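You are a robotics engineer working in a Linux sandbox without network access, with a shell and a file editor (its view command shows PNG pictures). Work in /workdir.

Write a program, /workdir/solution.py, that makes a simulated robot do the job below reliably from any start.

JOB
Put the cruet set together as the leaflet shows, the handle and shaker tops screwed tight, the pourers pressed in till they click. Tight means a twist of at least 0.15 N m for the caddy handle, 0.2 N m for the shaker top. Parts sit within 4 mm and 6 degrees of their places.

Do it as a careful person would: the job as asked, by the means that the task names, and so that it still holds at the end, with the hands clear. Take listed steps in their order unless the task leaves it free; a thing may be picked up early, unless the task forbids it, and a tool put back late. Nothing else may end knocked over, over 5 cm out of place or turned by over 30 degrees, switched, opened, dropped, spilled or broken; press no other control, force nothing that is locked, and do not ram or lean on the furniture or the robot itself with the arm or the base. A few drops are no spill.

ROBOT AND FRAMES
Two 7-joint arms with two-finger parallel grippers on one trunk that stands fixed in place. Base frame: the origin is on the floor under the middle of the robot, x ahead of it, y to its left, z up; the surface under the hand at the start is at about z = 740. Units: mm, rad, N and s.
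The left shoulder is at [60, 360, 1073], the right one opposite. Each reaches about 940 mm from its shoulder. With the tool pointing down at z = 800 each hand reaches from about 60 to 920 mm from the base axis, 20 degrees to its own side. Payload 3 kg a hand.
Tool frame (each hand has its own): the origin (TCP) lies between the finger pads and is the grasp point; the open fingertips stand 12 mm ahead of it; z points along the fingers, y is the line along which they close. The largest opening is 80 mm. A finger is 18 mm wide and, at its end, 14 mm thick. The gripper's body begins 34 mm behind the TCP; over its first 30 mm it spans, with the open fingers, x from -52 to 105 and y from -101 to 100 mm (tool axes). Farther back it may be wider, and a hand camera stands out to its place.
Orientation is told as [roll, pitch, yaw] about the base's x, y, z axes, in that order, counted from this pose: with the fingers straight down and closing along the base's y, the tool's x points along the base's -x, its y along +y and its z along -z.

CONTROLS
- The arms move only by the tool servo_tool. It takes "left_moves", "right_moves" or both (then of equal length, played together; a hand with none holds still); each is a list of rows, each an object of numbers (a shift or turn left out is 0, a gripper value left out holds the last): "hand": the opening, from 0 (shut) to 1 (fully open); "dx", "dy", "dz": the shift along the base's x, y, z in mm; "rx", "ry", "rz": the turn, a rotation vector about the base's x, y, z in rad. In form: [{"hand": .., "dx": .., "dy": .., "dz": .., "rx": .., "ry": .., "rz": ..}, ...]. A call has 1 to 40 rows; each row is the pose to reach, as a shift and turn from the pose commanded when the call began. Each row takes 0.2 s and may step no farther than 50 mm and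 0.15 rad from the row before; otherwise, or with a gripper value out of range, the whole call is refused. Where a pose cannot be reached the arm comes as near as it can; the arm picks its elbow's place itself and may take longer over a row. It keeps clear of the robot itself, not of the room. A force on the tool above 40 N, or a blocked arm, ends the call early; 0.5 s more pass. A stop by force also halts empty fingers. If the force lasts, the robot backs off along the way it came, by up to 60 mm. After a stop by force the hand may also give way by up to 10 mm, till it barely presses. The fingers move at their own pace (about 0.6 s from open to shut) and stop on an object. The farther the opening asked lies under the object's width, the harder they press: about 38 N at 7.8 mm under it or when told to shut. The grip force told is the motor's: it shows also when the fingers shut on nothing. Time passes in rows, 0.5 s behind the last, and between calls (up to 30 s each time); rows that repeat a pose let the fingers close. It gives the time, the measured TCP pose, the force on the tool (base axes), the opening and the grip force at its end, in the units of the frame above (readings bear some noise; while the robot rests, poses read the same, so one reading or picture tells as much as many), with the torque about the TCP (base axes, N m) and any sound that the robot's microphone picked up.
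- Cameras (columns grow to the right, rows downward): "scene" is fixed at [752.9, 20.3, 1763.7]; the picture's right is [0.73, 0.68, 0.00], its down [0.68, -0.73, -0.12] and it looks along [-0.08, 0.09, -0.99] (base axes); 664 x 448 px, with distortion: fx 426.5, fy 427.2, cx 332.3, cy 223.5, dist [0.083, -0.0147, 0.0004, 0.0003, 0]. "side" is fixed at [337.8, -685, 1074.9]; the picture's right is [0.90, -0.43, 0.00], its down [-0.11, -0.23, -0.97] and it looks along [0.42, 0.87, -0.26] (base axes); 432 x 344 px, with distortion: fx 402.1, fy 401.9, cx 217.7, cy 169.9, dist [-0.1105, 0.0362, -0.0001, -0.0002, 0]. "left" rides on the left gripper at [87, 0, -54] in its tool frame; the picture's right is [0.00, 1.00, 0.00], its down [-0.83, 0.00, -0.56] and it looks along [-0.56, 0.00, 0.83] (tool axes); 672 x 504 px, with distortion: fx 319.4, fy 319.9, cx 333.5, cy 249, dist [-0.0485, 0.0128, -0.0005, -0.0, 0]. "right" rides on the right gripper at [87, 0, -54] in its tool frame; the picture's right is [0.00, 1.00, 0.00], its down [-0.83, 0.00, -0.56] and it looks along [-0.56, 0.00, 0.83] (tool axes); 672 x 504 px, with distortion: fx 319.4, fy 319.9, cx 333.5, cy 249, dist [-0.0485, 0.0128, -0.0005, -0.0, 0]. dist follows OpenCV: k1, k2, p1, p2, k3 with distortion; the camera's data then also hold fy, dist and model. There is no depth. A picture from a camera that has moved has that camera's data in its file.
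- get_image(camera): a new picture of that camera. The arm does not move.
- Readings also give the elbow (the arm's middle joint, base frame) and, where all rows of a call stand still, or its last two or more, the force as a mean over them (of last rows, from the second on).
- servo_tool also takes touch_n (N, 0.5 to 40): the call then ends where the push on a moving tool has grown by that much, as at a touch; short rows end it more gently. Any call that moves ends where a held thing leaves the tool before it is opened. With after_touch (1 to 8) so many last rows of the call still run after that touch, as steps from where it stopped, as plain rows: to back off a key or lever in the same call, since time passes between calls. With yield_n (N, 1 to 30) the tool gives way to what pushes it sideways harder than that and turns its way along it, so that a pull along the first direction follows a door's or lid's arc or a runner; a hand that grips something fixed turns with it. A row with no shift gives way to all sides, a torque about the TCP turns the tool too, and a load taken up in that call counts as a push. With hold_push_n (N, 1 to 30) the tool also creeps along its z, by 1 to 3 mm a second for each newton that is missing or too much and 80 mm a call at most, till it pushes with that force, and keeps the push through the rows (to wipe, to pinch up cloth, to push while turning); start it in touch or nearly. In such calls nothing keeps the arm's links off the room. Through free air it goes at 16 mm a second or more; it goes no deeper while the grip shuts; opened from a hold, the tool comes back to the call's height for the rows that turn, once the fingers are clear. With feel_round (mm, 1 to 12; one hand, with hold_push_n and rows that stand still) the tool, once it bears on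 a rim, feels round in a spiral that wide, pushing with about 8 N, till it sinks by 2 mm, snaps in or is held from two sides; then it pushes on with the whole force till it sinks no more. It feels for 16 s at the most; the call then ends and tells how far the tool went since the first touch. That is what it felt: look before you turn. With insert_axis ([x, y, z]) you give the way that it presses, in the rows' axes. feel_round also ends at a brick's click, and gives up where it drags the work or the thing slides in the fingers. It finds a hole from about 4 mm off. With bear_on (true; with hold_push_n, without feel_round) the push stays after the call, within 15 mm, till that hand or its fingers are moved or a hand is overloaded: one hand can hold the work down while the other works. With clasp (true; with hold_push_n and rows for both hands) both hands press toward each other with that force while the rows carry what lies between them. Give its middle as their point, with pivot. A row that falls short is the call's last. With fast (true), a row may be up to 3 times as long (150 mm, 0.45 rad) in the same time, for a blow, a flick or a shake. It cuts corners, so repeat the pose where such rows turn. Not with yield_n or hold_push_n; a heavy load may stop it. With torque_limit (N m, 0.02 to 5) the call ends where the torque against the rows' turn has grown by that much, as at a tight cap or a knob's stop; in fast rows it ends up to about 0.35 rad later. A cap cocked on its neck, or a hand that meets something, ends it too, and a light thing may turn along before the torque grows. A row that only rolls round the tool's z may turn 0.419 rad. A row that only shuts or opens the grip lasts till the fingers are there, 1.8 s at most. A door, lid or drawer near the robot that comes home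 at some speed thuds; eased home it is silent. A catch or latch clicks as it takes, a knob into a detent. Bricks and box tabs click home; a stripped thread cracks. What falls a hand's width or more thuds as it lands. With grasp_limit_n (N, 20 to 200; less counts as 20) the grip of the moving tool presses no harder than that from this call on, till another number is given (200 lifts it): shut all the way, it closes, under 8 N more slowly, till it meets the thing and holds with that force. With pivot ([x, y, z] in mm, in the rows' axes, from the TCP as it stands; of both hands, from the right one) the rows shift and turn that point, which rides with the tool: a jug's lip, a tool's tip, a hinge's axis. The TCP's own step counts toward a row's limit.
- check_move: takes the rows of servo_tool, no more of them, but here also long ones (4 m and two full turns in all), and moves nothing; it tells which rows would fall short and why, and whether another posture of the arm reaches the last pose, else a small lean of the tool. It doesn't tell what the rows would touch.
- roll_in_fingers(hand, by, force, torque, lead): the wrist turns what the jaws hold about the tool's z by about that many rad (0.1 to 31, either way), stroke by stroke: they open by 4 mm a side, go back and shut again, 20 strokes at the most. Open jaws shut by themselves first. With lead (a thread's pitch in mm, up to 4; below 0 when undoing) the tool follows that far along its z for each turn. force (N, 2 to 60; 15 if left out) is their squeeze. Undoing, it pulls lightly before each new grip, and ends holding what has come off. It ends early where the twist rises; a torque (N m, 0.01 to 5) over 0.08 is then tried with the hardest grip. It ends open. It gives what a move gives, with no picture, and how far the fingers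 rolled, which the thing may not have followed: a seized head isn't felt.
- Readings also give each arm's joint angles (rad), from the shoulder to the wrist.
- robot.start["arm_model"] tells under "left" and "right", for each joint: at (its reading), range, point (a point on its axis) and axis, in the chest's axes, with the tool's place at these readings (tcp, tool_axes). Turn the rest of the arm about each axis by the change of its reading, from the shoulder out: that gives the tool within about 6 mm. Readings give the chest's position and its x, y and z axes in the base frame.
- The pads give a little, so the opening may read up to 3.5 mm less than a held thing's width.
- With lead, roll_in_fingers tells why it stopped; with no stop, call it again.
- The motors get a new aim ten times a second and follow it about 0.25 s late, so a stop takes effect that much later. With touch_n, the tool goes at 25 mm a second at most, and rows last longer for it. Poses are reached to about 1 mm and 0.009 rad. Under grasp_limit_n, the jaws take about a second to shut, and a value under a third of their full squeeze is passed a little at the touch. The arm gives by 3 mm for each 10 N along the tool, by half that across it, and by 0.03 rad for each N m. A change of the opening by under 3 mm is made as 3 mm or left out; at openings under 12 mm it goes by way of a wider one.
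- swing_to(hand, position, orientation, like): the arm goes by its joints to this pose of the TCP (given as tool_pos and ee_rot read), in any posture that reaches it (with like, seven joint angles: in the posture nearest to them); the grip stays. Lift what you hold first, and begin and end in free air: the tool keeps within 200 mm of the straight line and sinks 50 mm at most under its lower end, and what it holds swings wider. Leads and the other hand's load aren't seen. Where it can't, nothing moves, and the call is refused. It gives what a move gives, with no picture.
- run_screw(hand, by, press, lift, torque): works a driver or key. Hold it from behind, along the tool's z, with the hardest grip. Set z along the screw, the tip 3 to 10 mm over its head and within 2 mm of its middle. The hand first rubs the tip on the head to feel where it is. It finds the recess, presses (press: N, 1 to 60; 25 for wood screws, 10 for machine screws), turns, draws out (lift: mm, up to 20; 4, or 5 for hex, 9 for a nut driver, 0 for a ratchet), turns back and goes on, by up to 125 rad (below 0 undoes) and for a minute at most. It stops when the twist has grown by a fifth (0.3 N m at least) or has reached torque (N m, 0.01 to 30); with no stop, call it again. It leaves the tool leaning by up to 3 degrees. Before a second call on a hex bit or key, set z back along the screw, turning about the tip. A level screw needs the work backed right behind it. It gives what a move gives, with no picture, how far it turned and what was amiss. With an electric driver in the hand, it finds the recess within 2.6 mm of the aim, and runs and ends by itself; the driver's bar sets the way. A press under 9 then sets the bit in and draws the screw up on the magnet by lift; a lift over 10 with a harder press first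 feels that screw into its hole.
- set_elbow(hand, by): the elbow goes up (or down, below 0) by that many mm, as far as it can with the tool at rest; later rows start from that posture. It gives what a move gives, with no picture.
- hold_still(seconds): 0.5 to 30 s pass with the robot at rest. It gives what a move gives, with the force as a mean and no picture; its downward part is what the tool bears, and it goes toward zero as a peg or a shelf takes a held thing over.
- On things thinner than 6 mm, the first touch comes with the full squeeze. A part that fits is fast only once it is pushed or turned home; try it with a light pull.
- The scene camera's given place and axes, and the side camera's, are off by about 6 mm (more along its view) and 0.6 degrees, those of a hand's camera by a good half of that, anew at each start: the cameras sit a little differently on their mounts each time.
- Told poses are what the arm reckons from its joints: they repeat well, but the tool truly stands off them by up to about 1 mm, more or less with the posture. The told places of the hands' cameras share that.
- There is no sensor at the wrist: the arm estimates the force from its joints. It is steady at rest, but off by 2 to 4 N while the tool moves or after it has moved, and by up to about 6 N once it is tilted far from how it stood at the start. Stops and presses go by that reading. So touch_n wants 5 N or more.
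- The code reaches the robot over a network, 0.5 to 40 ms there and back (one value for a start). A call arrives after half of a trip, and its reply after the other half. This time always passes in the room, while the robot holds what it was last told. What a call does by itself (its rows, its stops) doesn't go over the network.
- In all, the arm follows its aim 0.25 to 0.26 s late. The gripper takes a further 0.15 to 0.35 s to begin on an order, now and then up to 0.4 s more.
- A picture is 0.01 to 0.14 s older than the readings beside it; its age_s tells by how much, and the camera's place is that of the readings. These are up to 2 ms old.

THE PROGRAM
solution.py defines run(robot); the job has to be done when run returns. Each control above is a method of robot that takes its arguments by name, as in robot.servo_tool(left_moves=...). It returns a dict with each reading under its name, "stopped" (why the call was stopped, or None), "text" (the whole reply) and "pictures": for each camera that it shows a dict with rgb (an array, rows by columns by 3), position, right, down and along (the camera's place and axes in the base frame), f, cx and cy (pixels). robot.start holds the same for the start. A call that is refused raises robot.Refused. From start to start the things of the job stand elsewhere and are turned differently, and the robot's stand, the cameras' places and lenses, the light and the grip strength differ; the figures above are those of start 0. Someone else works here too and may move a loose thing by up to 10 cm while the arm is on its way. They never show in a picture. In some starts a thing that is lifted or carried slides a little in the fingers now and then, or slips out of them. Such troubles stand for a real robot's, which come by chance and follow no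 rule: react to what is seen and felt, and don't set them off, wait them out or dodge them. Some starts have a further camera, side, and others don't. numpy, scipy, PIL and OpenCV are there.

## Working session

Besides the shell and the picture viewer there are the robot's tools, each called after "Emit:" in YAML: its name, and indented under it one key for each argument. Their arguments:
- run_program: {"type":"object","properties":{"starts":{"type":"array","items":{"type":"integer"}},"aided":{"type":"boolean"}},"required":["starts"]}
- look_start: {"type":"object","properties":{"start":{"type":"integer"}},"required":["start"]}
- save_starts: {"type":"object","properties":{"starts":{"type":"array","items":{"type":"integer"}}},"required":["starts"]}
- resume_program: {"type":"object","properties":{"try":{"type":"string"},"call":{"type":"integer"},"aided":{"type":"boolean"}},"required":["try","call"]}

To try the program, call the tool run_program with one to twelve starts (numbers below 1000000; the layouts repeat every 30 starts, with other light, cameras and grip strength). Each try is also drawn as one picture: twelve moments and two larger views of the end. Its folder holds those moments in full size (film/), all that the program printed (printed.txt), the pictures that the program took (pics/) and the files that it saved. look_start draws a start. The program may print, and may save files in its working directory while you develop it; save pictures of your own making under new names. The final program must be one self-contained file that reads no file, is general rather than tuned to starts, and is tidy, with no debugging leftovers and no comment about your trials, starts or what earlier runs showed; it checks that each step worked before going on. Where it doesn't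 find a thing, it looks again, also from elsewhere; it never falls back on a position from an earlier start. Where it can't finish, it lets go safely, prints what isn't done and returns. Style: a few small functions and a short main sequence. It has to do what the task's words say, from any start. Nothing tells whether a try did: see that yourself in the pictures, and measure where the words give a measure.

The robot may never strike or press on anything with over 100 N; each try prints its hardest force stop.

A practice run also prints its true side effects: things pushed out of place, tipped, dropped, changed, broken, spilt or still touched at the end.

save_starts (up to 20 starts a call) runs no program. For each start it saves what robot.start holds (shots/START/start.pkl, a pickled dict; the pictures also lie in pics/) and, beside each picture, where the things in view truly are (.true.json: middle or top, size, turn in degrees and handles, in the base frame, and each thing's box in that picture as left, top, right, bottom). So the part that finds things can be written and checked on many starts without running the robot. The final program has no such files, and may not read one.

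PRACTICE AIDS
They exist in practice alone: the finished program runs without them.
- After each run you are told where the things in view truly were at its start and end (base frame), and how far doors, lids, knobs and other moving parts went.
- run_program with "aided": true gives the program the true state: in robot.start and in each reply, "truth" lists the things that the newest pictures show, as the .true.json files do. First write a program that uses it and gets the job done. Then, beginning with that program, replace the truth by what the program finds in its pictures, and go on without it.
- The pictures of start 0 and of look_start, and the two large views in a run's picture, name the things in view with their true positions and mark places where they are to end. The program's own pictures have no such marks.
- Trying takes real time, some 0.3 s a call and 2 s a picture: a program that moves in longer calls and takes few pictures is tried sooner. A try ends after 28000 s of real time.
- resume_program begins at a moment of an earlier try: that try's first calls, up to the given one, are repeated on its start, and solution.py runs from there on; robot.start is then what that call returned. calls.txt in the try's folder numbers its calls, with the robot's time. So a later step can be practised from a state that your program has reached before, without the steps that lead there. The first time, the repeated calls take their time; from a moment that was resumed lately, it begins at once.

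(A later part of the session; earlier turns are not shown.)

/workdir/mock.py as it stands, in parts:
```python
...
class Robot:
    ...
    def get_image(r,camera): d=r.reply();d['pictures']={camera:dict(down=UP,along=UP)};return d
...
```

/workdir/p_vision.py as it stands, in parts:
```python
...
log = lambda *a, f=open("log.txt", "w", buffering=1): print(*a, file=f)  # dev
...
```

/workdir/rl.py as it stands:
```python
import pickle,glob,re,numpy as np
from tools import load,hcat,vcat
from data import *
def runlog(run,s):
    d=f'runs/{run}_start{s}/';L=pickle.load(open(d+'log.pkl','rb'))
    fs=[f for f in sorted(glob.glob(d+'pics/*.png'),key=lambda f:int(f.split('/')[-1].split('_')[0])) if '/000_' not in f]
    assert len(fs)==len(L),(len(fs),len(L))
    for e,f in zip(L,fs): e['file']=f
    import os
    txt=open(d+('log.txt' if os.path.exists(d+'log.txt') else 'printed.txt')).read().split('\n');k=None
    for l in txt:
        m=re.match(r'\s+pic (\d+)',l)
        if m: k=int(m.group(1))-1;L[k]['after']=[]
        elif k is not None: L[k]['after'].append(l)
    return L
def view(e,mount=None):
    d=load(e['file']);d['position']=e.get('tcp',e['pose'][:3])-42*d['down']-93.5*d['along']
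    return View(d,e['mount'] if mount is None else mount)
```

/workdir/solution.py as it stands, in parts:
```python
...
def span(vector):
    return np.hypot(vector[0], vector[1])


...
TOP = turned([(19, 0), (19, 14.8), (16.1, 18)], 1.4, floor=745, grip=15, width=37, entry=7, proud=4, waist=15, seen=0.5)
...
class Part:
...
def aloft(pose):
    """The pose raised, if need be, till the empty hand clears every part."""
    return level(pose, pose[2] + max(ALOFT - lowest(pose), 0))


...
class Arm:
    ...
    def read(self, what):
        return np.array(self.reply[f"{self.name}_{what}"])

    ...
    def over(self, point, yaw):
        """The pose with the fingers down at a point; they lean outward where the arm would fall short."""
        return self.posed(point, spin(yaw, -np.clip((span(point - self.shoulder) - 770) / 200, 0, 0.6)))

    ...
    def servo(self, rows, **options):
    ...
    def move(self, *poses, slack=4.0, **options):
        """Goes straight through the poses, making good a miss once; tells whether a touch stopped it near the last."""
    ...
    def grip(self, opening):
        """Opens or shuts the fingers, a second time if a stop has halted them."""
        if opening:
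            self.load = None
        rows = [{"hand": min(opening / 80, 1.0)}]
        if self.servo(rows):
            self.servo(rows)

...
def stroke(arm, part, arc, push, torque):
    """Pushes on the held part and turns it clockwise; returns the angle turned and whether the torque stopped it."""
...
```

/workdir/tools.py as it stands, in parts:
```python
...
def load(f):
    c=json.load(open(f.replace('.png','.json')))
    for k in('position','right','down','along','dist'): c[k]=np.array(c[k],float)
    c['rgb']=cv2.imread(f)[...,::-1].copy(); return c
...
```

```bash
cd /workdir && cat t12.py; echo; python3 t12.py 029 300 301 302 303 304 305 307 311 313 324 326 327 2>&1 | cut -c1-260; python3 t12.py 028 124 128 131 133 141 211 219 222 226 227 233 235 2>&1 | cut -c1-260
```

```text
from rl import *
import sys
run=sys.argv[1]
for s in sys.argv[2:]:
    L=runlog(run,s);cur=None;out=''
    for e in L:
        if cur and e['truth']:
            nm,host=('caddy handle','caddy base') if cur=='handle' else ('shaker top','shaker jar')
            T=[t for t in e['truth'] if t['name']==nm and t['centre'][2]>830]
            p=[q for q in e['parts'] if q[0]==cur][0][1]
            if T:
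                t=min(T,key=lambda t:span(np.array(t['centre'])-p));H=[h for h in e['truth'] if h['name']==host and span(np.array(h['centre'])-t['centre'])<5]
                if H:
                    rel=t['yaw']-H[0]['yaw']
                    if prev is None: tot=0
                    else: tot+=(prev[0]-rel+60)%360-60
                    if prev is None or rel!=prev[0] or pend: out+=f" {pend}{tot:.0f}({0 if prev is None else (prev[1]-H[0]['yaw']+180)%360-180:.0f})"
                    prev=(rel,H[0]['yaw']);pend=''
        for l in e['after']:
            if l.startswith('====='):
                n=' '.join(l.split()[1:-1]);cur=n if n[:3] in('top','han') else None;prev=None;pend=''
                if cur: out+=f'\n{s} {cur[:18]}:'
            if 'stroke' in l: pend=f'[{l.split()[2]}N {np.degrees(float(l.split()[3])):.0f}]'
    print(out,end='')


300 handle: 0(0) [9N 172]171(0) [9N 172]342(1) [9N 172]514(0) [9N 172]685(0) [9N 172]857(0) [9N 172]1029(0) [9N 172]1201(0) [9N 172]1373(0) [9N 172]1545(0) [9N 172]1716(0) [9N 172]1888(0) [9N 172]2058(1) [9N 114]2176(-3) [9N 1]2182(-4) [12N 4]2182(0) [12N 1]21
300 top of the first j: 0(0) [9N 63]58(5) [9N 64]118(4) [9N 62]179(2) [9N 63]241(0) [9N 63]303(2) [9N 63]364(1) [9N 62]425(2) [9N 63]487(1) [9N 48]528(7) [22N 19]540(6) [22N 17]540(9) [22N 28]540(24) [22N 29]540(20)
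300 top of the second : 0(0) 181(97) [9N 63]239(5) [9N 62]299(3) [9N 63]358(4) [9N 62]420(1) [9N 62]481(2) [9N 62]543(1) [9N 62]604(2) [9N 62]663(3) [9N 50]699(14) [22N 11]710(-1) [22N 21]710(14) [22N 28]711(21) [22N 28]711(18)
301 handle: 0(0) [9N 172]171(0) [9N 172]344(0) [9N 171]515(0) [9N 172]687(0) [9N 172]859(0) [9N 171]1030(0) [9N 57]1087(0) [9N 172]1258(1) [9N 172]1430(0) [9N 172]1602(0) [9N 172]1773(0) [9N 172]1944(1) [9N 172]2116(0) [9N 44]2160(-4) [9N 3]2164(0) [9N 18]2167
301 top of the first j: 0(0) [9N 63]57(5) [9N 63]119(1) [9N 62]180(2) [9N 63]242(1) [9N 64]304(1) [9N 63]366(1) [9N 63]429(1) [9N 63]490(2) [9N 48]525(12) [22N 29]533(12) [22N 8]534(1) [22N 9]535(1) [22N 29]539(13) [22N 29]540(24)
301 top of the second : 0(0) 178(103) [9N 63]241(-1) [9N 63]303(1) [9N 63]362(4) [9N 63]423(2) [9N 63]483(3) [9N 63]543(3) [9N 63]604(2) [9N 63]664(3) [9N 43]703(4) [22N 22]712(5) [22N 12]712(10) [22N 28]715(21) [22N 28]715(27)
302 handle: 0(0) [9N 171]172(0) [9N 172]344(0) [9N 172]516(0) [9N 171]688(0) [9N 172]859(1) [9N 172]1030(0) [9N 172]1202(0) [9N 172]1374(0) [9N 172]1546(0) [9N 172]1716(1) [9N 171]1886(2) [9N 172]2058(0) [9N 104]2160(2) [9N 3]2162(-2) [9N 9]2167(0) [12N 0]2167
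302 top of the first j: 0(0) [9N 63]61(2) [9N 63]122(3) [9N 63]183(2) [9N 63]244(-2) [9N 63]304(3) [9N 63]366(1) [9N 63]428(1) [9N 63]489(2) [9N 47]527(10) [22N 3]535(-5) [22N 5]540(-1) [22N 28]539(24) [22N 28]540(26)
302 top of the second : 0(0) 174(120) [9N 63]236(1) [9N 41]277(0) [9N 57]336(-1) [9N 63]398(1) [9N 63]459(2) [9N 63]518(4) [9N 63]579(2) [9N 63]640(2) [9N 63]694(9) [9N 10]699(5) [22N 3]705(-3) [22N 6]710(-2) [22N 28]715(18) [22N 29]715(27)
303 handle: 0(0) [9N 172]172(0) [9N 172]344(0) [9N 172]516(0) [9N 172]688(0) [9N 172]860(0) [9N 172]1032(0) [9N 172]1204(0) [9N 172]1376(0) [9N 172]1547(0) [9N 172]1719(0) [9N 172]1890(0) [9N 172]2062(0) [9N 103]2163(-1) [9N 7]2166(-2) [9N 0]2166(1) [12N 3]216
303 top of the first j: 0(0) [9N 64]62(1) [9N 63]122(3) [9N 63]183(2) [9N 63]242(4) [9N 63]304(1) [9N 63]363(4) [9N 63]425(1) [9N 64]486(2) [9N 47]525(8) [22N 28]539(14) [22N 3]539(3) [22N 15]539(13) [22N 28]539(18) [22N 28]539(28)
303 top of the second : 0(0)
303 top of the second : 0(0) 189(75) 188(0) [9N 63]246(5) [9N 62]304(5) [9N 63]365(2) [9N 62]426(2) [9N 63]487(2) [9N 63]549(1) [9N 63]611(1) [9N 63]672(2) [9N 48]709(11) [22N 10]718(-2) [22N 11]719(1) [22N 29]720(14) [22N 28]721(27)
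304 handle: 0(0) [9N 172]172(1) [9N 172]344(0) [9N 172]515(0) [9N 171]687(0) [9N 46]733(0) [9N 172]905(0) [9N 172]1076(0) [9N 172]1248(0) [9N 172]1420(0) [9N 172]1591(1) [9N 172]1762(0) [9N 172]1934(0) [9N 171]2105(0) [9N 68]2174(-1) [9N 2]2180(-4) [12N 0]2184
304 top of the first j: 0(0) [9N 62]59(4) [9N 63]122(0) [9N 63]183(2) [9N 63]245(1) [9N 62]307(1) [9N 63]371(0) [9N 63]432(1) [9N 63]494(1) [9N 48]530(12) [22N 15]540(5) [22N 21]540(18) [22N 28]540(29) [22N 28]541(28)
304 top of the second : 0(0) 180(78) [9N 63]242(1) [9N 63]304(1) [9N 63]365(2) [9N 63]427(1) [9N 62]487(3) [9N 63]549(1) [9N 63]610(2) [9N 63]672(1) [9N 49]702(19) [22N 10]714(-2) [22N 3]715(-3) [22N 28]720(19) [22N 28]719(29)
305 handle: 0(0) [9N 172]172(0) [9N 172]344(0) [9N 171]515(0) [9N 172]687(0) [9N 172]858(1) [9N 172]1029(1) [9N 172]1200(0) [9N 171]1372(0) [9N 172]1544(0) [9N 172]1716(0) [9N 171]1887(1) [9N 172]2058(0) [9N 111]2170(-1) [9N 15]2169(5) [9N 2]2170(0) [12N 1]217
305 top of the first j: 0(0) [9N 63]60(3) [9N 63]122(1) [9N 63]183(2) [9N 63]244(2) [9N 63]304(3) [9N 63]364(3) [9N 63]425(2) [9N 63]487(1) [9N 46]522(12) [22N 14]531(5) [22N 13]538(2) [22N 28]538(28) [22N 29]538(26)
305 top of the second : 0(0) 180(91) [9N 63]240(3) [9N 63]294(9) [9N 63]348(9) [9N 55]403(0) [9N 63]465(1) [9N 63]526(2) [9N 63]588(2) [9N 63]649(2) [9N 56]697(8) [22N 28]717(8) [22N 2]717(2) [22N 2]717(2) [22N 29]721(25) [22N 29]721(29)
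307 handle: 0(0) [9N 172]171(0) [9N 172]343(0) [9N 171]514(1) [9N 19]533(0) [9N 172]706(0) [9N 172]876(1) [9N 172]1048(0) [9N 171]1220(0) [9N 171]1391(0) [9N 172]1562(0) [9N 171]1734(0) [9N 172]1906(0) [9N 172]2077(1) [9N 99]2178(-1) [9N 5]2183(-2) [12N 0]2183
307 top of the first j: 0(0) [9N 63]60(2) [9N 63]121(2) [9N 62]181(3) [9N 63]243(1) [9N 63]304(2) [9N 63]366(1) [9N 63]428(1) [9N 63]490(1) [9N 48]530(9) [22N 6]540(-4) [22N 28]539(29) [22N 1]539(1) [22N 28]539(27) [22N 28]539(27)
307 top of the second : 0(0) 180(79) [9N 63]240(3) [9N 63]301(2) [9N 63]361(2) [9N 63]423(2) [9N 63]485(1) [9N 63]546(2) [9N 63]608(1) [9N 63]669(2) [9N 47]702(14) [22N 10]711(2) [22N 5]713(2) [22N 29]713(23) [22N 28]714(25)
311 handle: 0(0) [9N 172]172(0) [9N 172]343(1) [9N 172]515(0) [9N 172]684(2) [9N 172]856(0) [9N 172]1027(1) [9N 171]1197(1) [9N 172]1369(0) [9N 172]1539(1) [9N 171]1711(0) [9N 172]1883(0) [9N 172]2053(1) [9N 108]2163(-1) [9N 36]2171(10) [12N 3]2170(-3) [12N 2]
311 top of the first j: 0(0) [9N 63]62(1) [9N 63]125(0) [9N 63]186(2) [9N 63]248(1) [9N 63]311(0) [9N 63]373(1) [9N 63]436(0) [9N 63]497(2) [9N 48]530(15) [22N 4]539(-5) [22N 7]541(5) [22N 28]541(27) [22N 28]541(28)
311 top of the second : 0(0) 180(102) [9N 63]241(2) [9N 63]303(1) [9N 62]365(1) [9N 63]426(2) [9N 63]487(2) [9N 63]548(2) [9N 62]609(2) [9N 62]670(1) [9N 40]702(8) [22N 9]709(-2) [22N 16]714(5) [22N 28]720(22) [22N 28]720(28)
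313 handle: 0(0) [9N 172]170(1) [9N 172]342(0) [9N 172]513(1) [9N 172]684(0) [9N 172]856(0) [9N 172]1028(0) [9N 172]1200(0) [9N 172]1371(0) [9N 172]1543(0) [9N 172]1714(1) [9N 172]1885(0) [9N 172]2056(0) [9N 105]2163(-3) [9N 22]2166(9) [9N 5]2166(0) [12N 1]216
313 top of the first j: 0(0) [9N 62]57(6) [9N 63]119(2) [9N 63]179(2) [9N 63]241(2) [9N 63]302(2) [9N 63]365(0) [9N 63]427(1) [9N 63]489(1) [9N 48]527(10) [22N 18]542(3) [22N 9]542(1) [22N 29]542(13) [22N 28]541(27)
313 top of the second : 0(0) 189(106) [9N 63]242(10) [9N 64]302(3) [9N 63]357(8) [9N 63]415(5) [9N 63]474(4) [9N 63]535(2) [9N 63]597(1) [9N 63]654(5) [9N 47]700(2) [22N 28]717(10) [22N 11]718(9) [22N 13]719(5) [22N 29]719(20) [22N 28]719(26)
324 handle: 0(0) [9N 172]172(0) [9N 172]344(0) [9N 172]516(0) [9N 171]687(0) [9N 172]858(0) [9N 172]1030(0) [9N 172]1202(0) [9N 172]1374(0) [9N 172]1545(0) [9N 171]1716(1) [9N 172]1887(1) [9N 172]2057(1) [9N 111]2168(-3) [9N 6]2169(7) [9N 8]2170(2) [12N 7]2170
324 top of the first j: 0(0) [9N 63]61(2) [9N 63]123(1) [9N 63]185(1) [9N 62]246(2) [9N 63]309(0) [9N 63]370(1) [9N 63]431(2) [9N 63]493(1) [9N 48]527(14) [22N 13]538(-2) [22N 6]540(-1) [22N 29]540(16) [22N 28]540(26)
324 top of the second : 0(0) 176(121) [9N 63]237(1) [9N 63]296(5) [9N 63]355(4) [9N 63]417(1) [9N 63]478(2) [9N 62]539(2) [9N 64]602(1) [9N 63]664(1) [9N 48]698(14) [22N 29]707(12) [22N 4]708(0) [22N 13]710(10) [22N 28]709(18) [22N 28]715(23)
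326 handle: 0(0) [9N 172]172(-1) [9N 172]342(1) [9N 172]514(0) [9N 172]686(0) [9N 172]858(0) [9N 172]1030(0) [9N 172]1201(0) [9N 172]1373(0) [9N 172]1544(1) [9N 172]1716(0) [9N 172]1887(1) [9N 172]2057(1) [9N 116]2172(0) [9N 13]2179(1) [12N 1]2179(-4) [12N 2]2
326 top of the first j: 0(0) [9N 63]59(3) [9N 63]120(2) [9N 62]182(1) [9N 63]245(0) [9N 63]307(1) [9N 63]369(1) [9N 63]432(0) [9N 63]494(1) [9N 48]530(12) [22N 10]539(1) [22N 9]539(3) [22N 29]540(16) [22N 28]540(27)
326 top of the second : 0(0) 184(107) [9N 64]239(8) [9N 63]301(1) [9N 63]362(3) [9N 63]424(1) [9N 63]481(5) [9N 63]544(1) [9N 63]604(2) [9N 62]663(4) [9N 48]704(7) [22N 11]715(0) [22N 5]716(0) [22N 29]715(19) [22N 28]718(24)
327 handle: 0(0) [9N 172]173(-1) [9N 172]344(0) [9N 172]515(0) [9N 172]687(0) [9N 171]859(0) [9N 172]1029(2) [9N 172]1202(-1) [9N 132]1333(1) [9N 171]1503(2) [9N 172]1675(0) [9N 172]1847(0) [9N 172]2019(0) [9N 149]2162(-1) [9N 2]2166(-3) [9N 1]2167(-1) [12N 1]
327 top of the first j: 0(0) [9N 63]62(1) [9N 63]121(4) [9N 63]184(1) [9N 63]246(1) [9N 63]308(1) [9N 63]369(1) [9N 63]432(0) [9N 63]493(2) [9N 48]529(12) [22N 5]538(-4) [22N 10]540(7) [22N 29]540(28) [22N 28]540(29)
327 top of the second : 0(0) 169(98) [9N 63]230(2) [9N 63]289(4) [9N 63]351(1) [9N 63]411(3) [9N 63]471(3) [9N 62]531(2) [9N 62]591(3) [9N 63]653(1) [9N 41]691(3) [22N 9]703(-3) [22N 24]704(23) [22N 29]708(25) [22N 28]709(28)

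124 handle: 0(0) [9N 172]172(1) [9N 172]343(1) [9N 171]515(0) [9N 172]687(0) [9N 172]859(0) [9N 172]1030(0) [9N 172]1202(0) [9N 172]1373(0) [9N 172]1546(0) [9N 172]1717(0) [9N 172]1889(0) [9N 171]2060(0) [9N 109]2173(-4) [9N 6]2180(-2) [9N 4]2180(-7) [12N 9]21
124 top of the first j: 0(0) [9N 63]57(7) [9N 63]118(2) [9N 63]180(2) [9N 63]241(2) [9N 63]303(1) [9N 63]365(1) [9N 62]426(1) [9N 63]489(0) [9N 48]532(5) [22N 14]540(5) [22N 15]540(5) [22N 29]541(18) [22N 28]541(23)
124 top of the second : 0(0) 179(109) [9N 62]236(6) [9N 63]297(2) [9N 15]313(-1) [9N 63]374(2) [9N 63]436(1) [9N 63]498(1) [9N 62]559(2) [9N 63]621(1) [9N 63]682(2) [9N 26]701(7) [22N 15]706(2) [22N 11]713(5) [22N 28]713(19) [22N 29]713(23)
128 handle: 0(0) [9N 172]172(0) [9N 172]343(1) [9N 172]515(0) [9N 172]687(0) [9N 172]857(1) [9N 172]1029(0) [9N 45]1074(0) [9N 172]1246(0) [9N 172]1416(1) [9N 172]1588(0) [9N 172]1759(0) [9N 172]1930(1) [9N 45]1975(0) [9N 172]2147(0) [9N 23]2172(-2) [9N 2]2178
128 top of the first j: 0(0) [9N 63]62(1) [9N 63]123(2) [9N 63]184(2) [9N 63]246(1) [9N 63]308(1) [9N 63]369(1) [9N 63]429(3) [9N 63]491(1) [9N 48]525(14) [22N 23]540(6) [22N 3]540(4) [22N 28]539(27) [22N 28]540(28)
128 top of the second : 0(0) 171(86) [9N 63]232(2) [9N 62]293(1) [9N 63]355(1) [9N 63]415(3) [9N 63]477(1) [9N 63]539(1) [9N 63]601(1) [9N 63]661(2) [9N 48]692(18) [22N 28]709(11) [22N 17]710(16) [22N 6]711(5) [22N 28]711(28) [22N 29]710(29)
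131 handle: 0(0) [9N 172]170(1) [9N 172]341(1) [9N 172]513(0) [9N 172]685(0) [9N 172]857(0) [9N 172]1029(0) [9N 172]1201(0) [9N 172]1372(1) [9N 172]1544(0) [9N 172]1715(0) [9N 172]1887(0) [9N 172]2059(0) [9N 102]2165(-4) [9N 17]2167(3) [9N 4]2167(1) [12N 1]216
131 top of the first j: 0(0) [9N 62]61(2) [9N 63]122(2) [9N 63]183(2) [9N 63]243(3) [9N 63]303(3) [9N 63]364(2) [9N 63]427(0) [9N 63]489(2) [9N 48]525(12) [22N 28]540(7) [22N 13]540(2) [22N 7]540(1) [22N 29]539(16) [22N 28]539(25)
131 top of the second : 0(0) 175(101) [9N 64]235(3) [9N 63]294(4) [9N 64]354(3) [9N 63]415(2) [9N 63]475(3) [9N 62]536(2) [9N 63]597(2) [9N 62]659(1) [9N 45]696(8) [22N 14]701(2) [22N 15]702(3) [22N 29]709(20) [22N 28]709(16)
133 handle: 0(0) [9N 172]170(1) [9N 172]342(0) [9N 172]514(0) [9N 172]685(0) [9N 172]857(0) [9N 171]1029(0) [9N 172]1201(0) [9N 172]1373(0) [9N 172]1544(0) [9N 172]1716(0) [9N 172]1887(1) [9N 172]2059(0) [9N 137]2177(-1) [12N 2]2177(-5) [12N 1]2177(-4) [12N 28
133 top of the first j: 0(0) [9N 63]59(4) [9N 63]120(2) [9N 63]182(1) [9N 63]244(1) [9N 63]306(1) [9N 63]367(2) [9N 63]428(1) [9N 63]489(2) [9N 35]522(2) [9N 12]522(12) [22N 15]536(1) [22N 22]539(9) [22N 29]540(20) [22N 29]540(20)
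133 top of the second : 0(0) 180(102) [9N 63]242(2) [9N 63]297(8) [9N 62]358(2) [9N 63]418(3) [9N 63]480(1) [9N 63]541(2) [9N 63]601(2) [9N 63]663(1) [9N 48]699(12) [22N 28]720(8) [22N 11]720(10) [22N 2]721(1) [22N 28]721(21) [22N 29]724(26)
141 handle: 0(0) [9N 171]172(0) [9N 172]343(0) [9N 171]515(0) [9N 172]687(0) [9N 172]859(0) [9N 172]1030(1) [9N 172]1202(0) [9N 172]1371(2) [9N 171]1543(0) [9N 172]1714(0) [9N 172]1884(2) [9N 172]2006(0) [9N 147]2153(0) [12N 16]2165(-2) [12N 1]2169(-3) [12N 28
141 top of the first j: 0(0) [9N 63]56(7) [9N 63]118(1) [9N 63]180(1) [9N 63]242(1) [9N 62]305(0) [9N 63]366(2) [9N 63]429(0) [9N 63]491(1) [9N 47]531(7) [22N 15]539(7) [22N 19]539(9) [22N 28]540(24) [22N 29]540(20)
141 top of the second : 0(0) 180(100) [9N 62]240(3) [9N 63]302(1) [9N 63]364(1) [9N 62]424(3) [9N 63]485(2) [9N 63]547(1) [9N 63]609(1) [9N 63]671(1) [9N 44]703(12) [22N 7]711(0) [22N 8]714(4) [22N 28]715(22) [22N 28]715(27)
211 handle: 0(0) [9N 172]170(1) [9N 172]342(0) [9N 172]514(0) [9N 172]686(0) [9N 172]857(0) [9N 172]1029(0) [9N 172]1201(0) [9N 171]1372(0) [9N 172]1543(0) [9N 172]1715(0) [9N 172]1886(1) [9N 171]2057(0) [9N 138]2179(3) [12N 5]2180(-4) [12N 2]2180(-3) [12N 28]
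211 top of the first j: 0(0) [9N 62]58(5) [9N 63]119(2) [9N 63]180(2) [9N 63]241(2) [9N 62]301(3) [9N 62]363(1) [9N 63]424(3) [9N 63]484(2) [9N 49]524(9) [22N 29]541(11) [22N 11]540(6) [22N 28]540(24) [22N 28]541(18) [22N 16]540(13) [22N 28]540(17) [22N 29]540
211 top of the second : 0(0) 181(39) [9N 63]242(2) [9N 63]302(3) [9N 63]361(4) [9N 63]421(3) [9N 63]482(2) [9N 63]542(3) [9N 63]604(1) [9N 62]664(3) [9N 48]704(8) [22N 16]710(5) [22N 3]715(-3) [22N 28]720(21) [22N 28]721(27)
219 handle: 0(0) [9N 172]172(0) [9N 172]344(0) [9N 172]515(1) [9N 172]687(0) [9N 172]859(0) [9N 172]1030(0) [9N 172]1203(0) [9N 172]1374(0) [9N 172]1546(0) [9N 172]1717(1) [9N 172]1887(2) [9N 172]2058(0) [9N 121]2178(1) [9N 5]2186(-4) [12N 3]2186(-4) [12N 1]21
219 top of the first j: 0(0) [9N 63]57(7) [9N 62]118(2) [9N 63]180(1) [9N 62]242(0) [9N 63]304(1) [9N 63]367(0) [9N 63]430(0) [9N 63]493(0) [9N 47]531(8) [22N 11]540(3) [22N 2]540(1) [22N 28]541(24) [22N 28]540(24)
219 top of the second : 0(0) 186(109) [9N 63]250(-1) [9N 62]310(2) [9N 63]372(2) [9N 63]434(0) [9N 63]496(1) [9N 62]558(1) [9N 63]620(1) [9N 62]682(1) [9N 48]713(17) [22N 28]725(10) [22N 1]727(-1) [22N 28]728(27) [22N 28]728(29)
222 handle: 0(0) [9N 172]172(0) [9N 172]344(0) [9N 172]516(0) [9N 172]688(0) [9N 172]859(0) [9N 171]1031(0) [9N 172]1203(0) [9N 172]1375(0) [9N 172]1547(0) [9N 171]1717(1) [9N 172]1889(0) [9N 172]2061(0) [9N 119]2180(-3) [9N 1]2182(-2) [12N 1]2183(-3) [12N 0]2
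222 top of the first j: 0(0) [9N 63]61(2) [9N 62]122(3) [9N 63]185(0) [9N 63]246(2) [9N 63]309(0) [9N 63]371(1) [9N 63]432(2) [9N 63]495(0) [9N 29]526(-2) [9N 18]527(16) [22N 19]540(6) [22N 5]540(3) [22N 28]540(19) [22N 28]540(23)
222 top of the second : 0(0) 182(104) [9N 63]242(3) [9N 63]302(3) [9N 63]363(2) [9N 63]424(2) [9N 62]485(2) [9N 63]546(2) [9N 46]594(-2) [9N 63]656(1) [9N 63]704(15) [22N 11]713(2) [22N 17]717(7) [22N 28]720(14) [22N 28]722(23)
226 handle: 0(0) [9N 171]170(1) [9N 172]342(0) [9N 171]513(0) [9N 172]685(0) [9N 172]857(0) [9N 172]1029(0) [9N 172]1201(0) [9N 172]1373(0) [9N 172]1544(0) [9N 172]1716(0) [9N 171]1888(0) [9N 172]2060(0) [9N 111]2174(-4) [9N 2]2180(-4) [9N 1]2183(-4) [12N 1]21
226 top of the first j: 0(0) [9N 64]60(3) [9N 63]121(2) [9N 63]183(1) [9N 63]245(1) [9N 63]306(2) [9N 63]368(1) [9N 63]430(1) [9N 62]491(2) [9N 48]525(13) [22N 18]539(4) [22N 29]539(17) [22N 3]539(1) [22N 29]539(21) [22N 28]539(16)
226 top of the second : 0(0) 169(98) [9N 63]225(6) [9N 63]285(3) [9N 63]345(3) [9N 63]405(3) [9N 63]466(1) [9N 63]527(3) [9N 63]589(1) [9N 63]651(1) [9N 47]694(5) [22N 27]698(11) [22N 3]701(-1) [22N 29]705(23) [22N 28]704(23)
227 handle: 0(0) [9N 172]170(1) [9N 172]342(0) [9N 172]514(0) [9N 172]686(0) [9N 172]857(0) [9N 172]1029(0) [9N 172]1199(1) [9N 171]1371(0) [9N 172]1543(0) [9N 171]1712(2) [9N 172]1879(3) [9N 172]2051(0) [9N 128]2180(-2) [9N 5]2180(-2) [12N 14]2181(-1) [12N 3]
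227 top of the first j: 0(0) [9N 63]61(2) [9N 63]120(4) [9N 63]181(2) [9N 63]243(1) [9N 63]305(1) [9N 63]368(0) [9N 63]430(1) [9N 63]493(0) [9N 48]527(14) [22N 11]539(-2) [22N 5]539(-2) [22N 28]540(19) [22N 28]539(23)
227 top of the second : 0(0) 187(111) [9N 64]248(2) [9N 63]309(2) [9N 63]371(1) [9N 63]433(1) [9N 63]494(2) [9N 62]557(0) [9N 63]618(2) [9N 63]681(0) [9N 47]709(19) [22N 19]726(2) [22N 3]725(1) [22N 28]725(23) [22N 29]726(21)
233 handle: 0(0) [9N 172]171(1) [9N 172]343(0) [9N 172]514(0) [9N 172]685(1) [9N 172]857(0) [9N 172]1028(0) [9N 172]1200(0) [9N 171]1371(1) [9N 172]1543(0) [9N 172]1714(0) [9N 172]1887(0) [9N 172]2058(0) [9N 93]2151(0) [9N 19]2165(-2) [9N 4]2168(2) [12N 1]2168
233 top of the first j: 0(0) [9N 63]60(3) [9N 63]121(2) [9N 63]183(1) [9N 63]246(1) [9N 63]308(1) [9N 63]369(1) [9N 63]432(1) [9N 63]494(1) [9N 47]528(13) [22N 28]539(15) [22N 4]540(3) [22N 2]540(0) [22N 28]540(28) [22N 28]540(23)
233 top of the second : 0(0) 174(87) 173(0) [9N 63]231(6) [9N 63]291(2) [9N 63]351(3) [9N 64]413(1) [9N 63]472(4) [9N 62]531(4) [9N 63]593(1) [9N 62]653(3) [9N 48]692(9) [22N 28]704(8) [22N 11]705(7) [22N 13]705(9) [22N 28]711(21) [22N 28]710(22)
235 handle: 0(0) [9N 172]170(1) [9N 171]339(2) [9N 172]511(0) [9N 172]682(0) [9N 172]854(0) [9N 172]1025(1) [9N 171]1197(0) [9N 172]1369(0) [9N 172]1540(0) [9N 172]1712(0) [9N 172]1883(0) [9N 172]2055(0) [9N 121]2177(-1) [9N 5]2177(0) [12N 1]2178(-3) [12N 1]21
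235 top of the first j: 0(0) [9N 62]56(6) [9N 63]118(2) [9N 63]179(2) [9N 63]242(0) [9N 63]303(2) [9N 63]365(1) [9N 63]426(1) [9N 63]489(1) [9N 34]523(0) [9N 14]528(7) [22N 20]540(7) [22N 19]539(9) [22N 28]540(19) [22N 29]540(19)
235 top of the second : 0(0) 179(105) [9N 63]240(2) [9N 63]303(1) [9N 63]364(2) [9N 63]426(1) [9N 63]487(2) [9N 63]549(1) [9N 63]610(2) [9N 63]672(0) [9N 48]703(17) [22N 11]713(1) [22N 13]713(6) [22N 29]713(16) [22N 28]715(24)
```

```bash
cd /workdir && python3 - <<'E'
import pickle,glob,numpy as np
wrap=lambda a,p=360:(a+p/2)%p-p/2
for d in sorted(glob.glob('runs/028_*')+glob.glob('runs/029_*')):
    L=pickle.load(open(d+'/log.pkl','rb'))
    # last picture with both tops and jars
    for e in L[::-1]:
        T=[x for x in e['truth'] if x['name']=='shaker top'];J=[x for x in e['truth'] if x['name']=='shaker jar']
        if len(T)==2 and len(J)==2: break
    T.sort(key=lambda x:-x['centre'][0]);J.sort(key=lambda x:-x['centre'][0])
    print(d[5:],[wrap(t['yaw']-j['yaw']-180) for t,j in zip(T,J)])
print({k:v for k,v in T[0].items()})
E
```

```text
028_start124 [-4.0, 3.0]
028_start128 [-9.0, 1.0]
028_start131 [0.0, 12.0]
028_start133 [0.0, -4.0]
028_start141 [0.0, 5.0]
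028_start211 [-3.0, -4.0]
028_start219 [0.0, -8.0]
028_start222 [1.0, -1.0]
028_start226 [-3.0, 14.0]
028_start227 [6.0, 0.0]
028_start233 [7.0, 17.0]
028_start235 [0.0, 4.0]
029_start300 [0.0, 9.0]
029_start301 [0.0, 5.0]
029_start302 [1.0, 6.0]
029_start303 [3.0, 2.0]
029_start304 [1.0, 1.0]
029_start305 [1.0, 0.0]
029_start307 [0.0, 6.0]
029_start311 [-1.0, -1.0]
029_start313 [3.0, 4.0]
029_start324 [0.0, 5.0]
029_start326 [6.0, 7.0]
029_start327 [-12.0, -1.0]
{'name': 'shaker top', 'centre': [588.0, -13.0, 844.0], 'size': [38.0, 38.0, 18.0], 'yaw': -164.0, 'tilt': 0, 'foot_top_z': [835.0, 853.0]}
```

```bash
cd /workdir && cat > t29.py <<'E'
import glob,re,sys,numpy as np,collections
R=collections.defaultdict(list);per=collections.defaultdict(list)
for d in sorted(sum((glob.glob(f'runs/{r}_*') for r in sys.argv[1:]),[])):
    cur=None
    for l in open(d+'/log.txt'):
        if l.startswith('====='): cur=' '.join(l.split()[1:-1])
        if l.startswith('   stroke'):
            w=l.split();push,ang,lim=float(w[2]),float(w[3]),float(w[4])
            pose,f,m=[np.array(x.split(),float) for x in re.findall(r'\[([^\]]*)\]',l)]
            R[cur,push,lim].append((f[2],m[2],ang))
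            if lim==0.9: per[d[5:],cur].append((round(f[2]),float(m[2])))
for k,v in sorted(R.items()):
    v=np.array(v);print(k,len(v),'Fz %.1f+-%.1f  Mz %.3f+-%.3f (se %.3f)'%(v[:,0].mean(),v[:,0].std(),v[:,1].mean(),v[:,1].std(),v[:,1].std()/len(v)**.5))
for k,v in per.items():
    if 'second' in k[1]: print(k[0],v)
E
python3 t29.py 028 029
```

```text
('handle', 9.0, 0.35) 349 Fz 7.4+-3.5  Mz 0.015+-0.115 (se 0.006)
('handle', 12.0, 0.3) 48 Fz -0.1+-1.3  Mz 0.034+-0.117 (se 0.017)
('handle', 12.0, 0.9) 49 Fz 11.6+-2.3  Mz 0.386+-0.138 (se 0.020)
('top of the first jar', 9.0, 0.35) 219 Fz 8.5+-1.7  Mz -0.014+-0.120 (se 0.008)
('top of the first jar', 22.0, 0.3) 57 Fz 4.3+-7.0  Mz 0.024+-0.135 (se 0.018)
('top of the first jar', 22.0, 0.9) 48 Fz 20.1+-2.2  Mz 0.113+-0.112 (se 0.016)
('top of the second jar', 9.0, 0.35) 218 Fz 8.2+-2.3  Mz -0.016+-0.111 (se 0.008)
('top of the second jar', 22.0, 0.3) 54 Fz 3.4+-6.4  Mz -0.010+-0.125 (se 0.017)
('top of the second jar', 22.0, 0.9) 48 Fz 20.7+-2.1  Mz 0.144+-0.110 (se 0.016)
028_start124 [(20, 0.16), (19, 0.12)]
028_start128 [(23, 0.23), (23, 0.05)]
028_start131 [(18, 0.27), (15, 0.19)]
028_start133 [(22, 0.25), (20, 0.04)]
028_start141 [(23, 0.12), (20, 0.11)]
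028_start211 [(24, 0.38), (22, 0.18)]
028_start219 [(21, 0.26), (22, 0.13)]
028_start222 [(17, 0.21), (22, 0.19)]
028_start226 [(20, 0.1), (17, 0.13)]
028_start227 [(19, 0.08), (17, 0.11)]
028_start233 [(23, -0.01), (22, -0.13)]
028_start235 [(22, 0.26), (18, 0.19)]
029_start300 [(18, 0.16), (22, 0.12)]
029_start301 [(21, 0.29), (19, 0.17)]
029_start302 [(21, -0.1), (22, -0.05)]
029_start303 [(22, 0.15), (21, 0.35)]
029_start304 [(24, 0.2), (23, 0.1)]
029_start305 [(20, 0.12), (22, -0.05)]
029_start307 [(22, 0.03), (21, 0.01)]
029_start311 [(20, 0.13), (21, 0.03)]
029_start313 [(18, 0.2), (22, 0.15)]
029_start324 [(18, 0.23), (21, 0.22)]
029_start326 [(19, 0.11), (22, 0.31)]
029_start327 [(23, 0.3), (22, 0.1)]
```

```bash
cd /workdir && python3 t12.py 029 300 301 302 303 304 305 307 311 313 324 326 327 2>&1 | grep handle | sed -E 's/^([0-9]+) handle:.* (\[9N 17[12]\]2[0-9]{3})/\1 \2/' ; python3 t12.py 028 124 128 131 133 141 211 219 222 226 227 233 235 2>&1 | grep handle | sed -E 's/^([0-9]+) handle:.* (\[9N 17[12]\]2[0-9]{3})/\1 \2/'; grep -n "=====" runs/029_start300/log.txt; grep -n "stroke" runs/029_start300/log.txt | tail -6 | cut -c1-140
```

```text
300 [9N 172]2058(1) [9N 114]2176(-3) [9N 1]2182(-4) [12N 4]2182(0) [12N 1]2181(-2) [12N 28]2182(3) [12N 28]2183(1)
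301 [9N 172]2116(0) [9N 44]2160(-4) [9N 3]2164(0) [9N 18]2167(4) [12N 1]2166(-4) [12N 7]2166(-1) [12N 28]2167(1) [12N 28]2169(5)
302 [9N 172]2058(0) [9N 104]2160(2) [9N 3]2162(-2) [9N 9]2167(0) [12N 0]2167(-5) [12N 2]2166(-1) [12N 28]2176(8) [12N 28]2176(8)
303 [9N 172]2062(0) [9N 103]2163(-1) [9N 7]2166(-2) [9N 0]2166(1) [12N 3]2167(0) [12N 2]2167(-2) [12N 28]2169(6) [12N 28]2169(7)
304 [9N 171]2105(0) [9N 68]2174(-1) [9N 2]2180(-4) [12N 0]2184(-3) [12N 1]2186(-1) [12N 28]2187(10) [12N 17]2192(6) [12N 27]2193(14)
305 [9N 172]2058(0) [9N 111]2170(-1) [9N 15]2169(5) [9N 2]2170(0) [12N 1]2171(-2) [12N 0]2171(-1) [12N 28]2172(6) [12N 28]2173(6)
307 [9N 172]2077(1) [9N 99]2178(-1) [9N 5]2183(-2) [12N 0]2183(-2) [12N 3]2184(-3) [12N 28]2186(4) [12N 28]2189(7)
311 [9N 172]2053(1) [9N 108]2163(-1) [9N 36]2171(10) [12N 3]2170(-3) [12N 2]2170(-2) [12N 28]2174(7) [12N 28]2174(9)
313 [9N 172]2056(0) [9N 105]2163(-3) [9N 22]2166(9) [9N 5]2166(0) [12N 1]2166(-2) [12N 0]2166(-2) [12N 28]2167(7) [12N 28]2169(7)
324 [9N 172]2057(1) [9N 111]2168(-3) [9N 6]2169(7) [9N 8]2170(2) [12N 7]2170(-1) [12N 9]2171(0) [12N 27]2173(7) [12N 28]2174(4)
326 [9N 172]2057(1) [9N 116]2172(0) [9N 13]2179(1) [12N 1]2179(-4) [12N 2]2179(-5) [12N 28]2186(4) [12N 28]2187(3)
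327 [9N 172]2019(0) [9N 149]2162(-1) [9N 2]2166(-3) [9N 1]2167(-1) [12N 1]2168(-2) [12N 6]2167(-1) [12N 28]2170(7) [12N 28]2173(8)
124 [9N 171]2060(0) [9N 109]2173(-4) [9N 6]2180(-2) [9N 4]2180(-7) [12N 9]2181(1) [12N 10]2181(-1) [12N 28]2181(1) [12N 28]2182(0)
128 [9N 172]2147(0) [9N 23]2172(-2) [9N 2]2178(-4) [12N 0]2178(-5) [12N 1]2181(-5) [12N 28]2190(5) [12N 27]2191(5)
131 [9N 172]2059(0) [9N 102]2165(-4) [9N 17]2167(3) [9N 4]2167(1) [12N 1]2168(-2) [12N 1]2167(-2) [12N 28]2168(7) [12N 28]2170(4)
133 [9N 172]2059(0) [9N 137]2177(-1) [12N 2]2177(-5) [12N 1]2177(-4) [12N 28]2179(5) [12N 28]2179(2)
141 [9N 172]2006(0) [9N 147]2153(0) [12N 16]2165(-2) [12N 1]2169(-3) [12N 28]2170(7) [12N 28]2171(6)
211 [9N 171]2057(0) [9N 138]2179(3) [12N 5]2180(-4) [12N 2]2180(-3) [12N 28]2180(4) [12N 28]2181(2)
219 [9N 172]2058(0) [9N 121]2178(1) [9N 5]2186(-4) [12N 3]2186(-4) [12N 1]2187(-3) [12N 28]2189(11) [12N 28]2191(1)
222 [9N 172]2061(0) [9N 119]2180(-3) [9N 1]2182(-2) [12N 1]2183(-3) [12N 0]2184(-3) [12N 28]2186(5) [12N 28]2187(3)
226 [9N 172]2060(0) [9N 111]2174(-4) [9N 2]2180(-4) [9N 1]2183(-4) [12N 1]2183(-5) [12N 1]2184(-3) [12N 29]2184(3) [12N 28]2185(6)
227 [9N 172]2051(0) [9N 128]2180(-2) [9N 5]2180(-2) [12N 14]2181(-1) [12N 3]2181(-4) [12N 28]2183(8) [12N 28]2184(2)
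233 [9N 172]2058(0) [9N 93]2151(0) [9N 19]2165(-2) [9N 4]2168(2) [12N 1]2168(-2) [12N 2]2169(-1) [12N 28]2172(5) [12N 28]2179(8)
235 [9N 172]2055(0) [9N 121]2177(-1) [9N 5]2177(0) [12N 1]2178(-3) [12N 1]2178(-3) [12N 28]2180(5) [12N 28]2180(3)
95:===== gallery plate 124.0
135:===== handle 221.6
246:===== first jar 146.4
288:===== second jar 570.0
328:===== top of the first jar 653.9
418:===== top of the second jar 832.9
506:===== oil bottle 1030.7
544:===== vinegar bottle 1106.1
581:===== pourer of the oil bottle 507.2
623:===== pourer of the vinegar bottle 1267.8
476:   stroke 969.2 9 1.09 0.35 [402.2   -4.8  851.1   -0.    -0.     2.68] [-1.1 -3.2 10.2] [ 0.14  0.   -0.09]
480:   stroke 978.8 9 0.87 0.35 [401.6   -5.   851.3   -0.01   0.     2.91] [ 0.9 -0.5  6.1] [ 0.03 -0.23  0.06]
485:   stroke 988.9 22 0.2 0.3 [402.8   -4.1  851.1    0.     0.     3.58] [-1.1 -0.5  0.5] [ 0.11 -0.09 -0.13]
490:   stroke 997.5 22 0.37 0.3 [403.3   -4.1  846.6    0.    -0.     3.41] [ 1.1 -1.1  1.1] [-0.01 -0.03 -0.13]
494:   stroke 1006.3 22 0.49 0.9 [402.9   -4.   846.5   -0.     0.     3.28] [-1.3 -2.8 17.7] [-0.04 -0.14  0.16]
498:   stroke 1015.6 22 0.49 0.9 [403.3   -3.9  846.3   -0.     0.01   3.28] [-0.8 -3.6 21.8] [-0.08 -0.01  0.12]
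```

```bash
cd /workdir
python3 - <<'E'
import json,glob,numpy as np
for f in sorted(glob.glob('runs/033_start444/pics/*right.json')):
    n=int(f.split('/')[-1][:3])
    if 600<n<760:
        d=json.load(open(f));p=np.array(d['position'])+42*np.array(d['down'])+93.5*np.array(d['along']);r=d['right']
        print(n,p.round(1),round(np.degrees(np.arctan2(r[1],r[0]))-90))
E
sed -n 705,740p runs/033_start444/calls.txt
```

```text
602 [483.5  -1.7 964.1] -40
604 [4.844e+02 1.000e-01 9.642e+02] 52
606 [ 603.9 -334.9  953.9] -23
608 [ 604.2 -384.3  953.3] 23
612 [ 664.3 -359.4  944.3] 0
614 [ 663.4 -359.2  790.3] 0
616 [ 664.3 -359.4  759.2] 0
644 [428.4   4.  874.5] -154
653 [428.1   4.8 851.5] -154
660 [430.1   4.7 850.8] -154
667 [427.6   5.5 850.6] -154
674 [428.9   6.2 851.1] -154
680 [428.6   6.2 851.2] -154
686 [428.2   5.9 851.2] -154
692 [428.    6.4 851.8] -154
699 [428.9   5.6 851. ] -154
705 [428.8   5.4 851. ] -154
712 [429.5   5.7 850.8] -154
718 [430.    6.5 851. ] -154
726 [429.7   6.3 851.6] -154
737 [483.8  -1.7 964.8] -40
739 [ 4.849e+02 -8.000e-01  9.641e+02] 52
741 [484.7  -1.2 965. ] -40
743 [ 4.838e+02 -7.000e-01  9.643e+02] 52
745 [ 759.8 -261.6  953. ] -17
747 [ 764.9 -311.   953.8] 29
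752 [ 822.3 -280.3  944.1] 0
754 [ 820.9 -280.9  894.9] 0
756 [ 822.5 -280.5  862.2] 0
705 1131.3 s servo_tool
706 1132.9 s servo_tool
707 1134.6 s servo_tool
708 1136.3 s servo_tool
709 1138.0 s servo_tool
710 1139.7 s servo_tool
711 1141.4 s servo_tool
712 1143.1 s servo_tool
713 1144.7 s servo_tool
714 1146.4 s servo_tool
715 1148.1 s servo_tool
716 1149.8 s servo_tool
717 1151.5 s servo_tool
718 1153.1 s servo_tool
719 1154.0 s servo_tool
720 1155.7 s servo_tool
721 1157.3 s servo_tool
722 1158.9 s servo_tool
723 1160.5 s servo_tool
724 1160.6 s get_image
725 1161.6 s servo_tool
726 1162.6 s servo_tool
727 1163.5 s servo_tool
728 1169.2 s servo_tool
729 1170.4 s servo_tool
730 1171.5 s servo_tool
731 1174.7 s servo_tool
732 1176.3 s servo_tool
733 1176.3 s get_image
734 1179.7 s servo_tool
735 1179.8 s get_image
736 1183.4 s servo_tool
737 1183.5 s get_image
738 1186.9 s servo_tool
739 1186.9 s get_image
740 1190.5 s servo_tool
```

```bash
cd /workdir && cat > x1.py <<'E'


def run(robot):
    arm = Arm(robot, "right")
    def state():
        t = robot.get_image(camera="right")["truth"]
        near = lambda n: min((x for x in t if x["name"] == n), key=lambda x: span(np.array(x["centre"]) - arm.pose[:3]))
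        top, jar = near("shaker top"), near("shaker jar")
        return top, jar, (top["yaw"] - jar["yaw"]) % 360 - 180
    top, jar, rel = state()
    print("start", arm.pose.round(2), top["centre"], "rel", rel)
    home = arm.over(np.array([429.7, 6.3, 851.5]), np.radians(-154))
    def rows(arc):
        return [{"rz": -float(a)} for a in [0] * 4 + list(np.linspace(0, arc, int(arc / 0.14) + 2)[1:])]
    def cycle(push, limit, look=True):
        global last
        arm.grip(50); arm.move(home); arm.grip(0)
        angle, stopped = stroke(arm, Part("t", TOP, place=np.zeros(3)), 0.5, push, limit)
        out = f"push {push} limit {limit} angle {np.degrees(angle):.0f} stopped {stopped}"
        if look:
            arm.grip(50); top, jar, rel = state()
            home[:2] += 0.5 * (np.array(top["centre"][:2]) + (-0.3, -0.7) - home[:2])
            out += f" jar {jar['yaw']} rel {rel} {top['centre']}"
        print(out)
    arm.grip(50)
    for limit in (0.1, 0.15, 0.2, 0.25, 0.3):
        hits = 0
        for _ in range(8):
            arm.move(home)
            hits += "torque" in (arm.servo(rows(0.5), torque_limit=limit) or "")
        print("free air limit", limit, "stops of 8:", hits)
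    for k in range(6):
        for limit in (0.3, 0.35, 0.4, 0.45, 0.5, 0.6):
            cycle(22, limit, look=limit in (0.4, 0.6))
    for push in (26, 26, 28, 28):
        cycle(push, 0.9)
    arm.grip(55); arm.move(aloft(arm.pose))
E
cat old/final_v7.py x1.py > solution.py && python3 -c "import solution"
```

```text
(no output)
```

Emit:
resume_program:
  try: "033_start444"
  call: 730
  aided: true

```text
start 444: the program crashed; ended at 1177 s after 3 calls; force stops 1, the hardest at 47 N; side effects: none; picture: runs/034_start444/film.png
truly, at the start (base frame, mm): caddy base middle [673.0, -59.0, 774.0], turned 103.0 degrees; gallery plate middle [710.0, 190.0, 759.0], turned -90.0 degrees; oil bottle middle [821.0, -279.0, 806.0], turned 82.0 degrees; vinegar bottle middle [808.0, -378.0, 806.0], turned 82.0 degrees; shaker jar middle [747.0, -269.0, 790.0], turned 82.0 degrees; shaker jar middle [733.0, -368.0, 790.0], turned 82.0 degrees; caddy handle middle [817.0, 83.0, 804.0], turned 90.0 degrees; pourer middle [818.0, 235.0, 775.0], turned 90.0 degrees; pourer middle [818.0, 160.0, 775.0], turned 90.0 degrees; shaker top middle [677.0, -259.0, 754.0], turned 82.0 degrees; shaker top middle [663.0, -358.0, 754.0], turned 82.0 degrees; grey caddy tray middle [735.0, 165.0, 750.0], turned -90.0 degrees; grey bottle tray middle [742.0, -319.0, 747.0], turned -98.0 degrees; cruet leaflet middle [1004.0, -132.0, 873.0], turned -93.0 degrees
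truly, at the end (base frame, mm): caddy base middle [484.0, 3.0, 774.0], turned 131.0 degrees; gallery plate middle [485.0, 3.0, 794.0], turned -50.0 degrees; oil bottle middle [486.0, 58.0, 819.0], turned 126.0 degrees; vinegar bottle middle [808.0, -378.0, 806.0], turned 82.0 degrees; shaker jar middle [540.0, -1.0, 801.0], turned 36.0 degrees; shaker jar middle [430.0, 8.0, 801.0], turned -156.0 degrees; caddy handle middle [484.0, 3.0, 857.0], turned 90.0 degrees; pourer middle [818.0, 235.0, 775.0], turned 90.0 degrees; pourer middle [818.0, 160.0, 775.0], turned 90.0 degrees; shaker top middle [540.0, -1.0, 844.0], turned -144.0 degrees; shaker top middle [430.0, 8.0, 844.0], turned 35.0 degrees; grey caddy tray middle [735.0, 165.0, 750.0], turned -90.0 degrees
start [4.907e+02 5.510e+01 9.451e+02 0.000e+00 1.000e-02 8.000e-01] [430.0, 7.0, 844.0] rel 11.0
Traceback (most recent call last):
  File "solution.py", line 1052, in run
    arm.move(home)
    ~~~~~~~~^^^^^^
  File "solution.py", line 458, in move
    raise Trouble(f"the {self.name} hand " + ("met something" if stopped else "fell short"))
<run_path>.Trouble: the right hand met something
```

```bash
cd /workdir && cp old/final_v7.py solution.py && md5sum solution.py && python3 - <<'E'
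import json,glob,numpy as np
calls=[l.split() for l in open('runs/033_start444/calls.txt')]
G=[int(c[0]) for c in calls if c[-1]=='get_image']
P=[f for f in sorted(glob.glob('runs/033_start444/pics/*.json')) if not f.split('/')[-1].startswith('000')]
print(len(G),len(P))
for c,f in zip(G,P):
    n=int(f.split('/')[-1][:3])
    if 695<n<745:
        d=json.load(open(f));p=np.array(d['position'])+42*np.array(d['down'])+93.5*np.array(d['along'])
        print('call',c,f.split('/')[-1],p.round(0))
E
sed -n 655,690p runs/033_start444/calls.txt
```

```text
e98ca82846c76f219b40e5a291725716  solution.py
177 177
call 643 699_right.json [429.   6. 851.]
call 649 705_right.json [429.   5. 851.]
call 655 712_right.json [429.   6. 851.]
call 661 718_right.json [430.   6. 851.]
call 669 726_right.json [430.   6. 852.]
call 680 737_right.json [484.  -2. 965.]
call 682 739_right.json [485.  -1. 964.]
call 684 741_right.json [485.  -1. 965.]
call 686 743_right.json [484.  -1. 964.]
655 1058.8 s get_image
656 1060.9 s servo_tool
657 1062.1 s servo_tool
658 1063.9 s servo_tool
659 1065.1 s servo_tool
660 1066.2 s servo_tool
661 1066.2 s get_image
662 1067.2 s servo_tool
663 1068.9 s servo_tool
664 1070.1 s servo_tool
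665 1072.7 s servo_tool
666 1073.4 s servo_tool
667 1074.5 s servo_tool
668 1076.1 s servo_tool
669 1076.1 s get_image
670 1077.1 s servo_tool
671 1078.8 s servo_tool
672 1079.9 s servo_tool
673 1082.0 s servo_tool
674 1082.8 s servo_tool
675 1083.7 s servo_tool
676 1085.1 s servo_tool
677 1090.4 s servo_tool
678 1092.7 s servo_tool
679 1093.9 s servo_tool
680 1093.9 s get_image
681 1097.3 s servo_tool
682 1097.3 s get_image
683 1101.0 s servo_tool
684 1101.1 s get_image
685 1104.5 s servo_tool
686 1104.5 s get_image
687 1107.8 s servo_tool
688 1107.8 s get_image
689 1110.0 s servo_tool
690 1110.1 s get_image
```

```bash
cd /workdir && python3 - <<'E'
s=open('x1.py').read()
s=s.replace('''    def rows(arc):''','''    if span(arm.pose - home) > 5:
        return print("not over the top")
    arm.grip(52)
    def rows(arc):''').replace("        global last\n","")
open('x1.py','w').write(s)
E
cat old/final_v7.py x1.py > solution.py && python3 -c "import solution"
```

```text
(no output)
```

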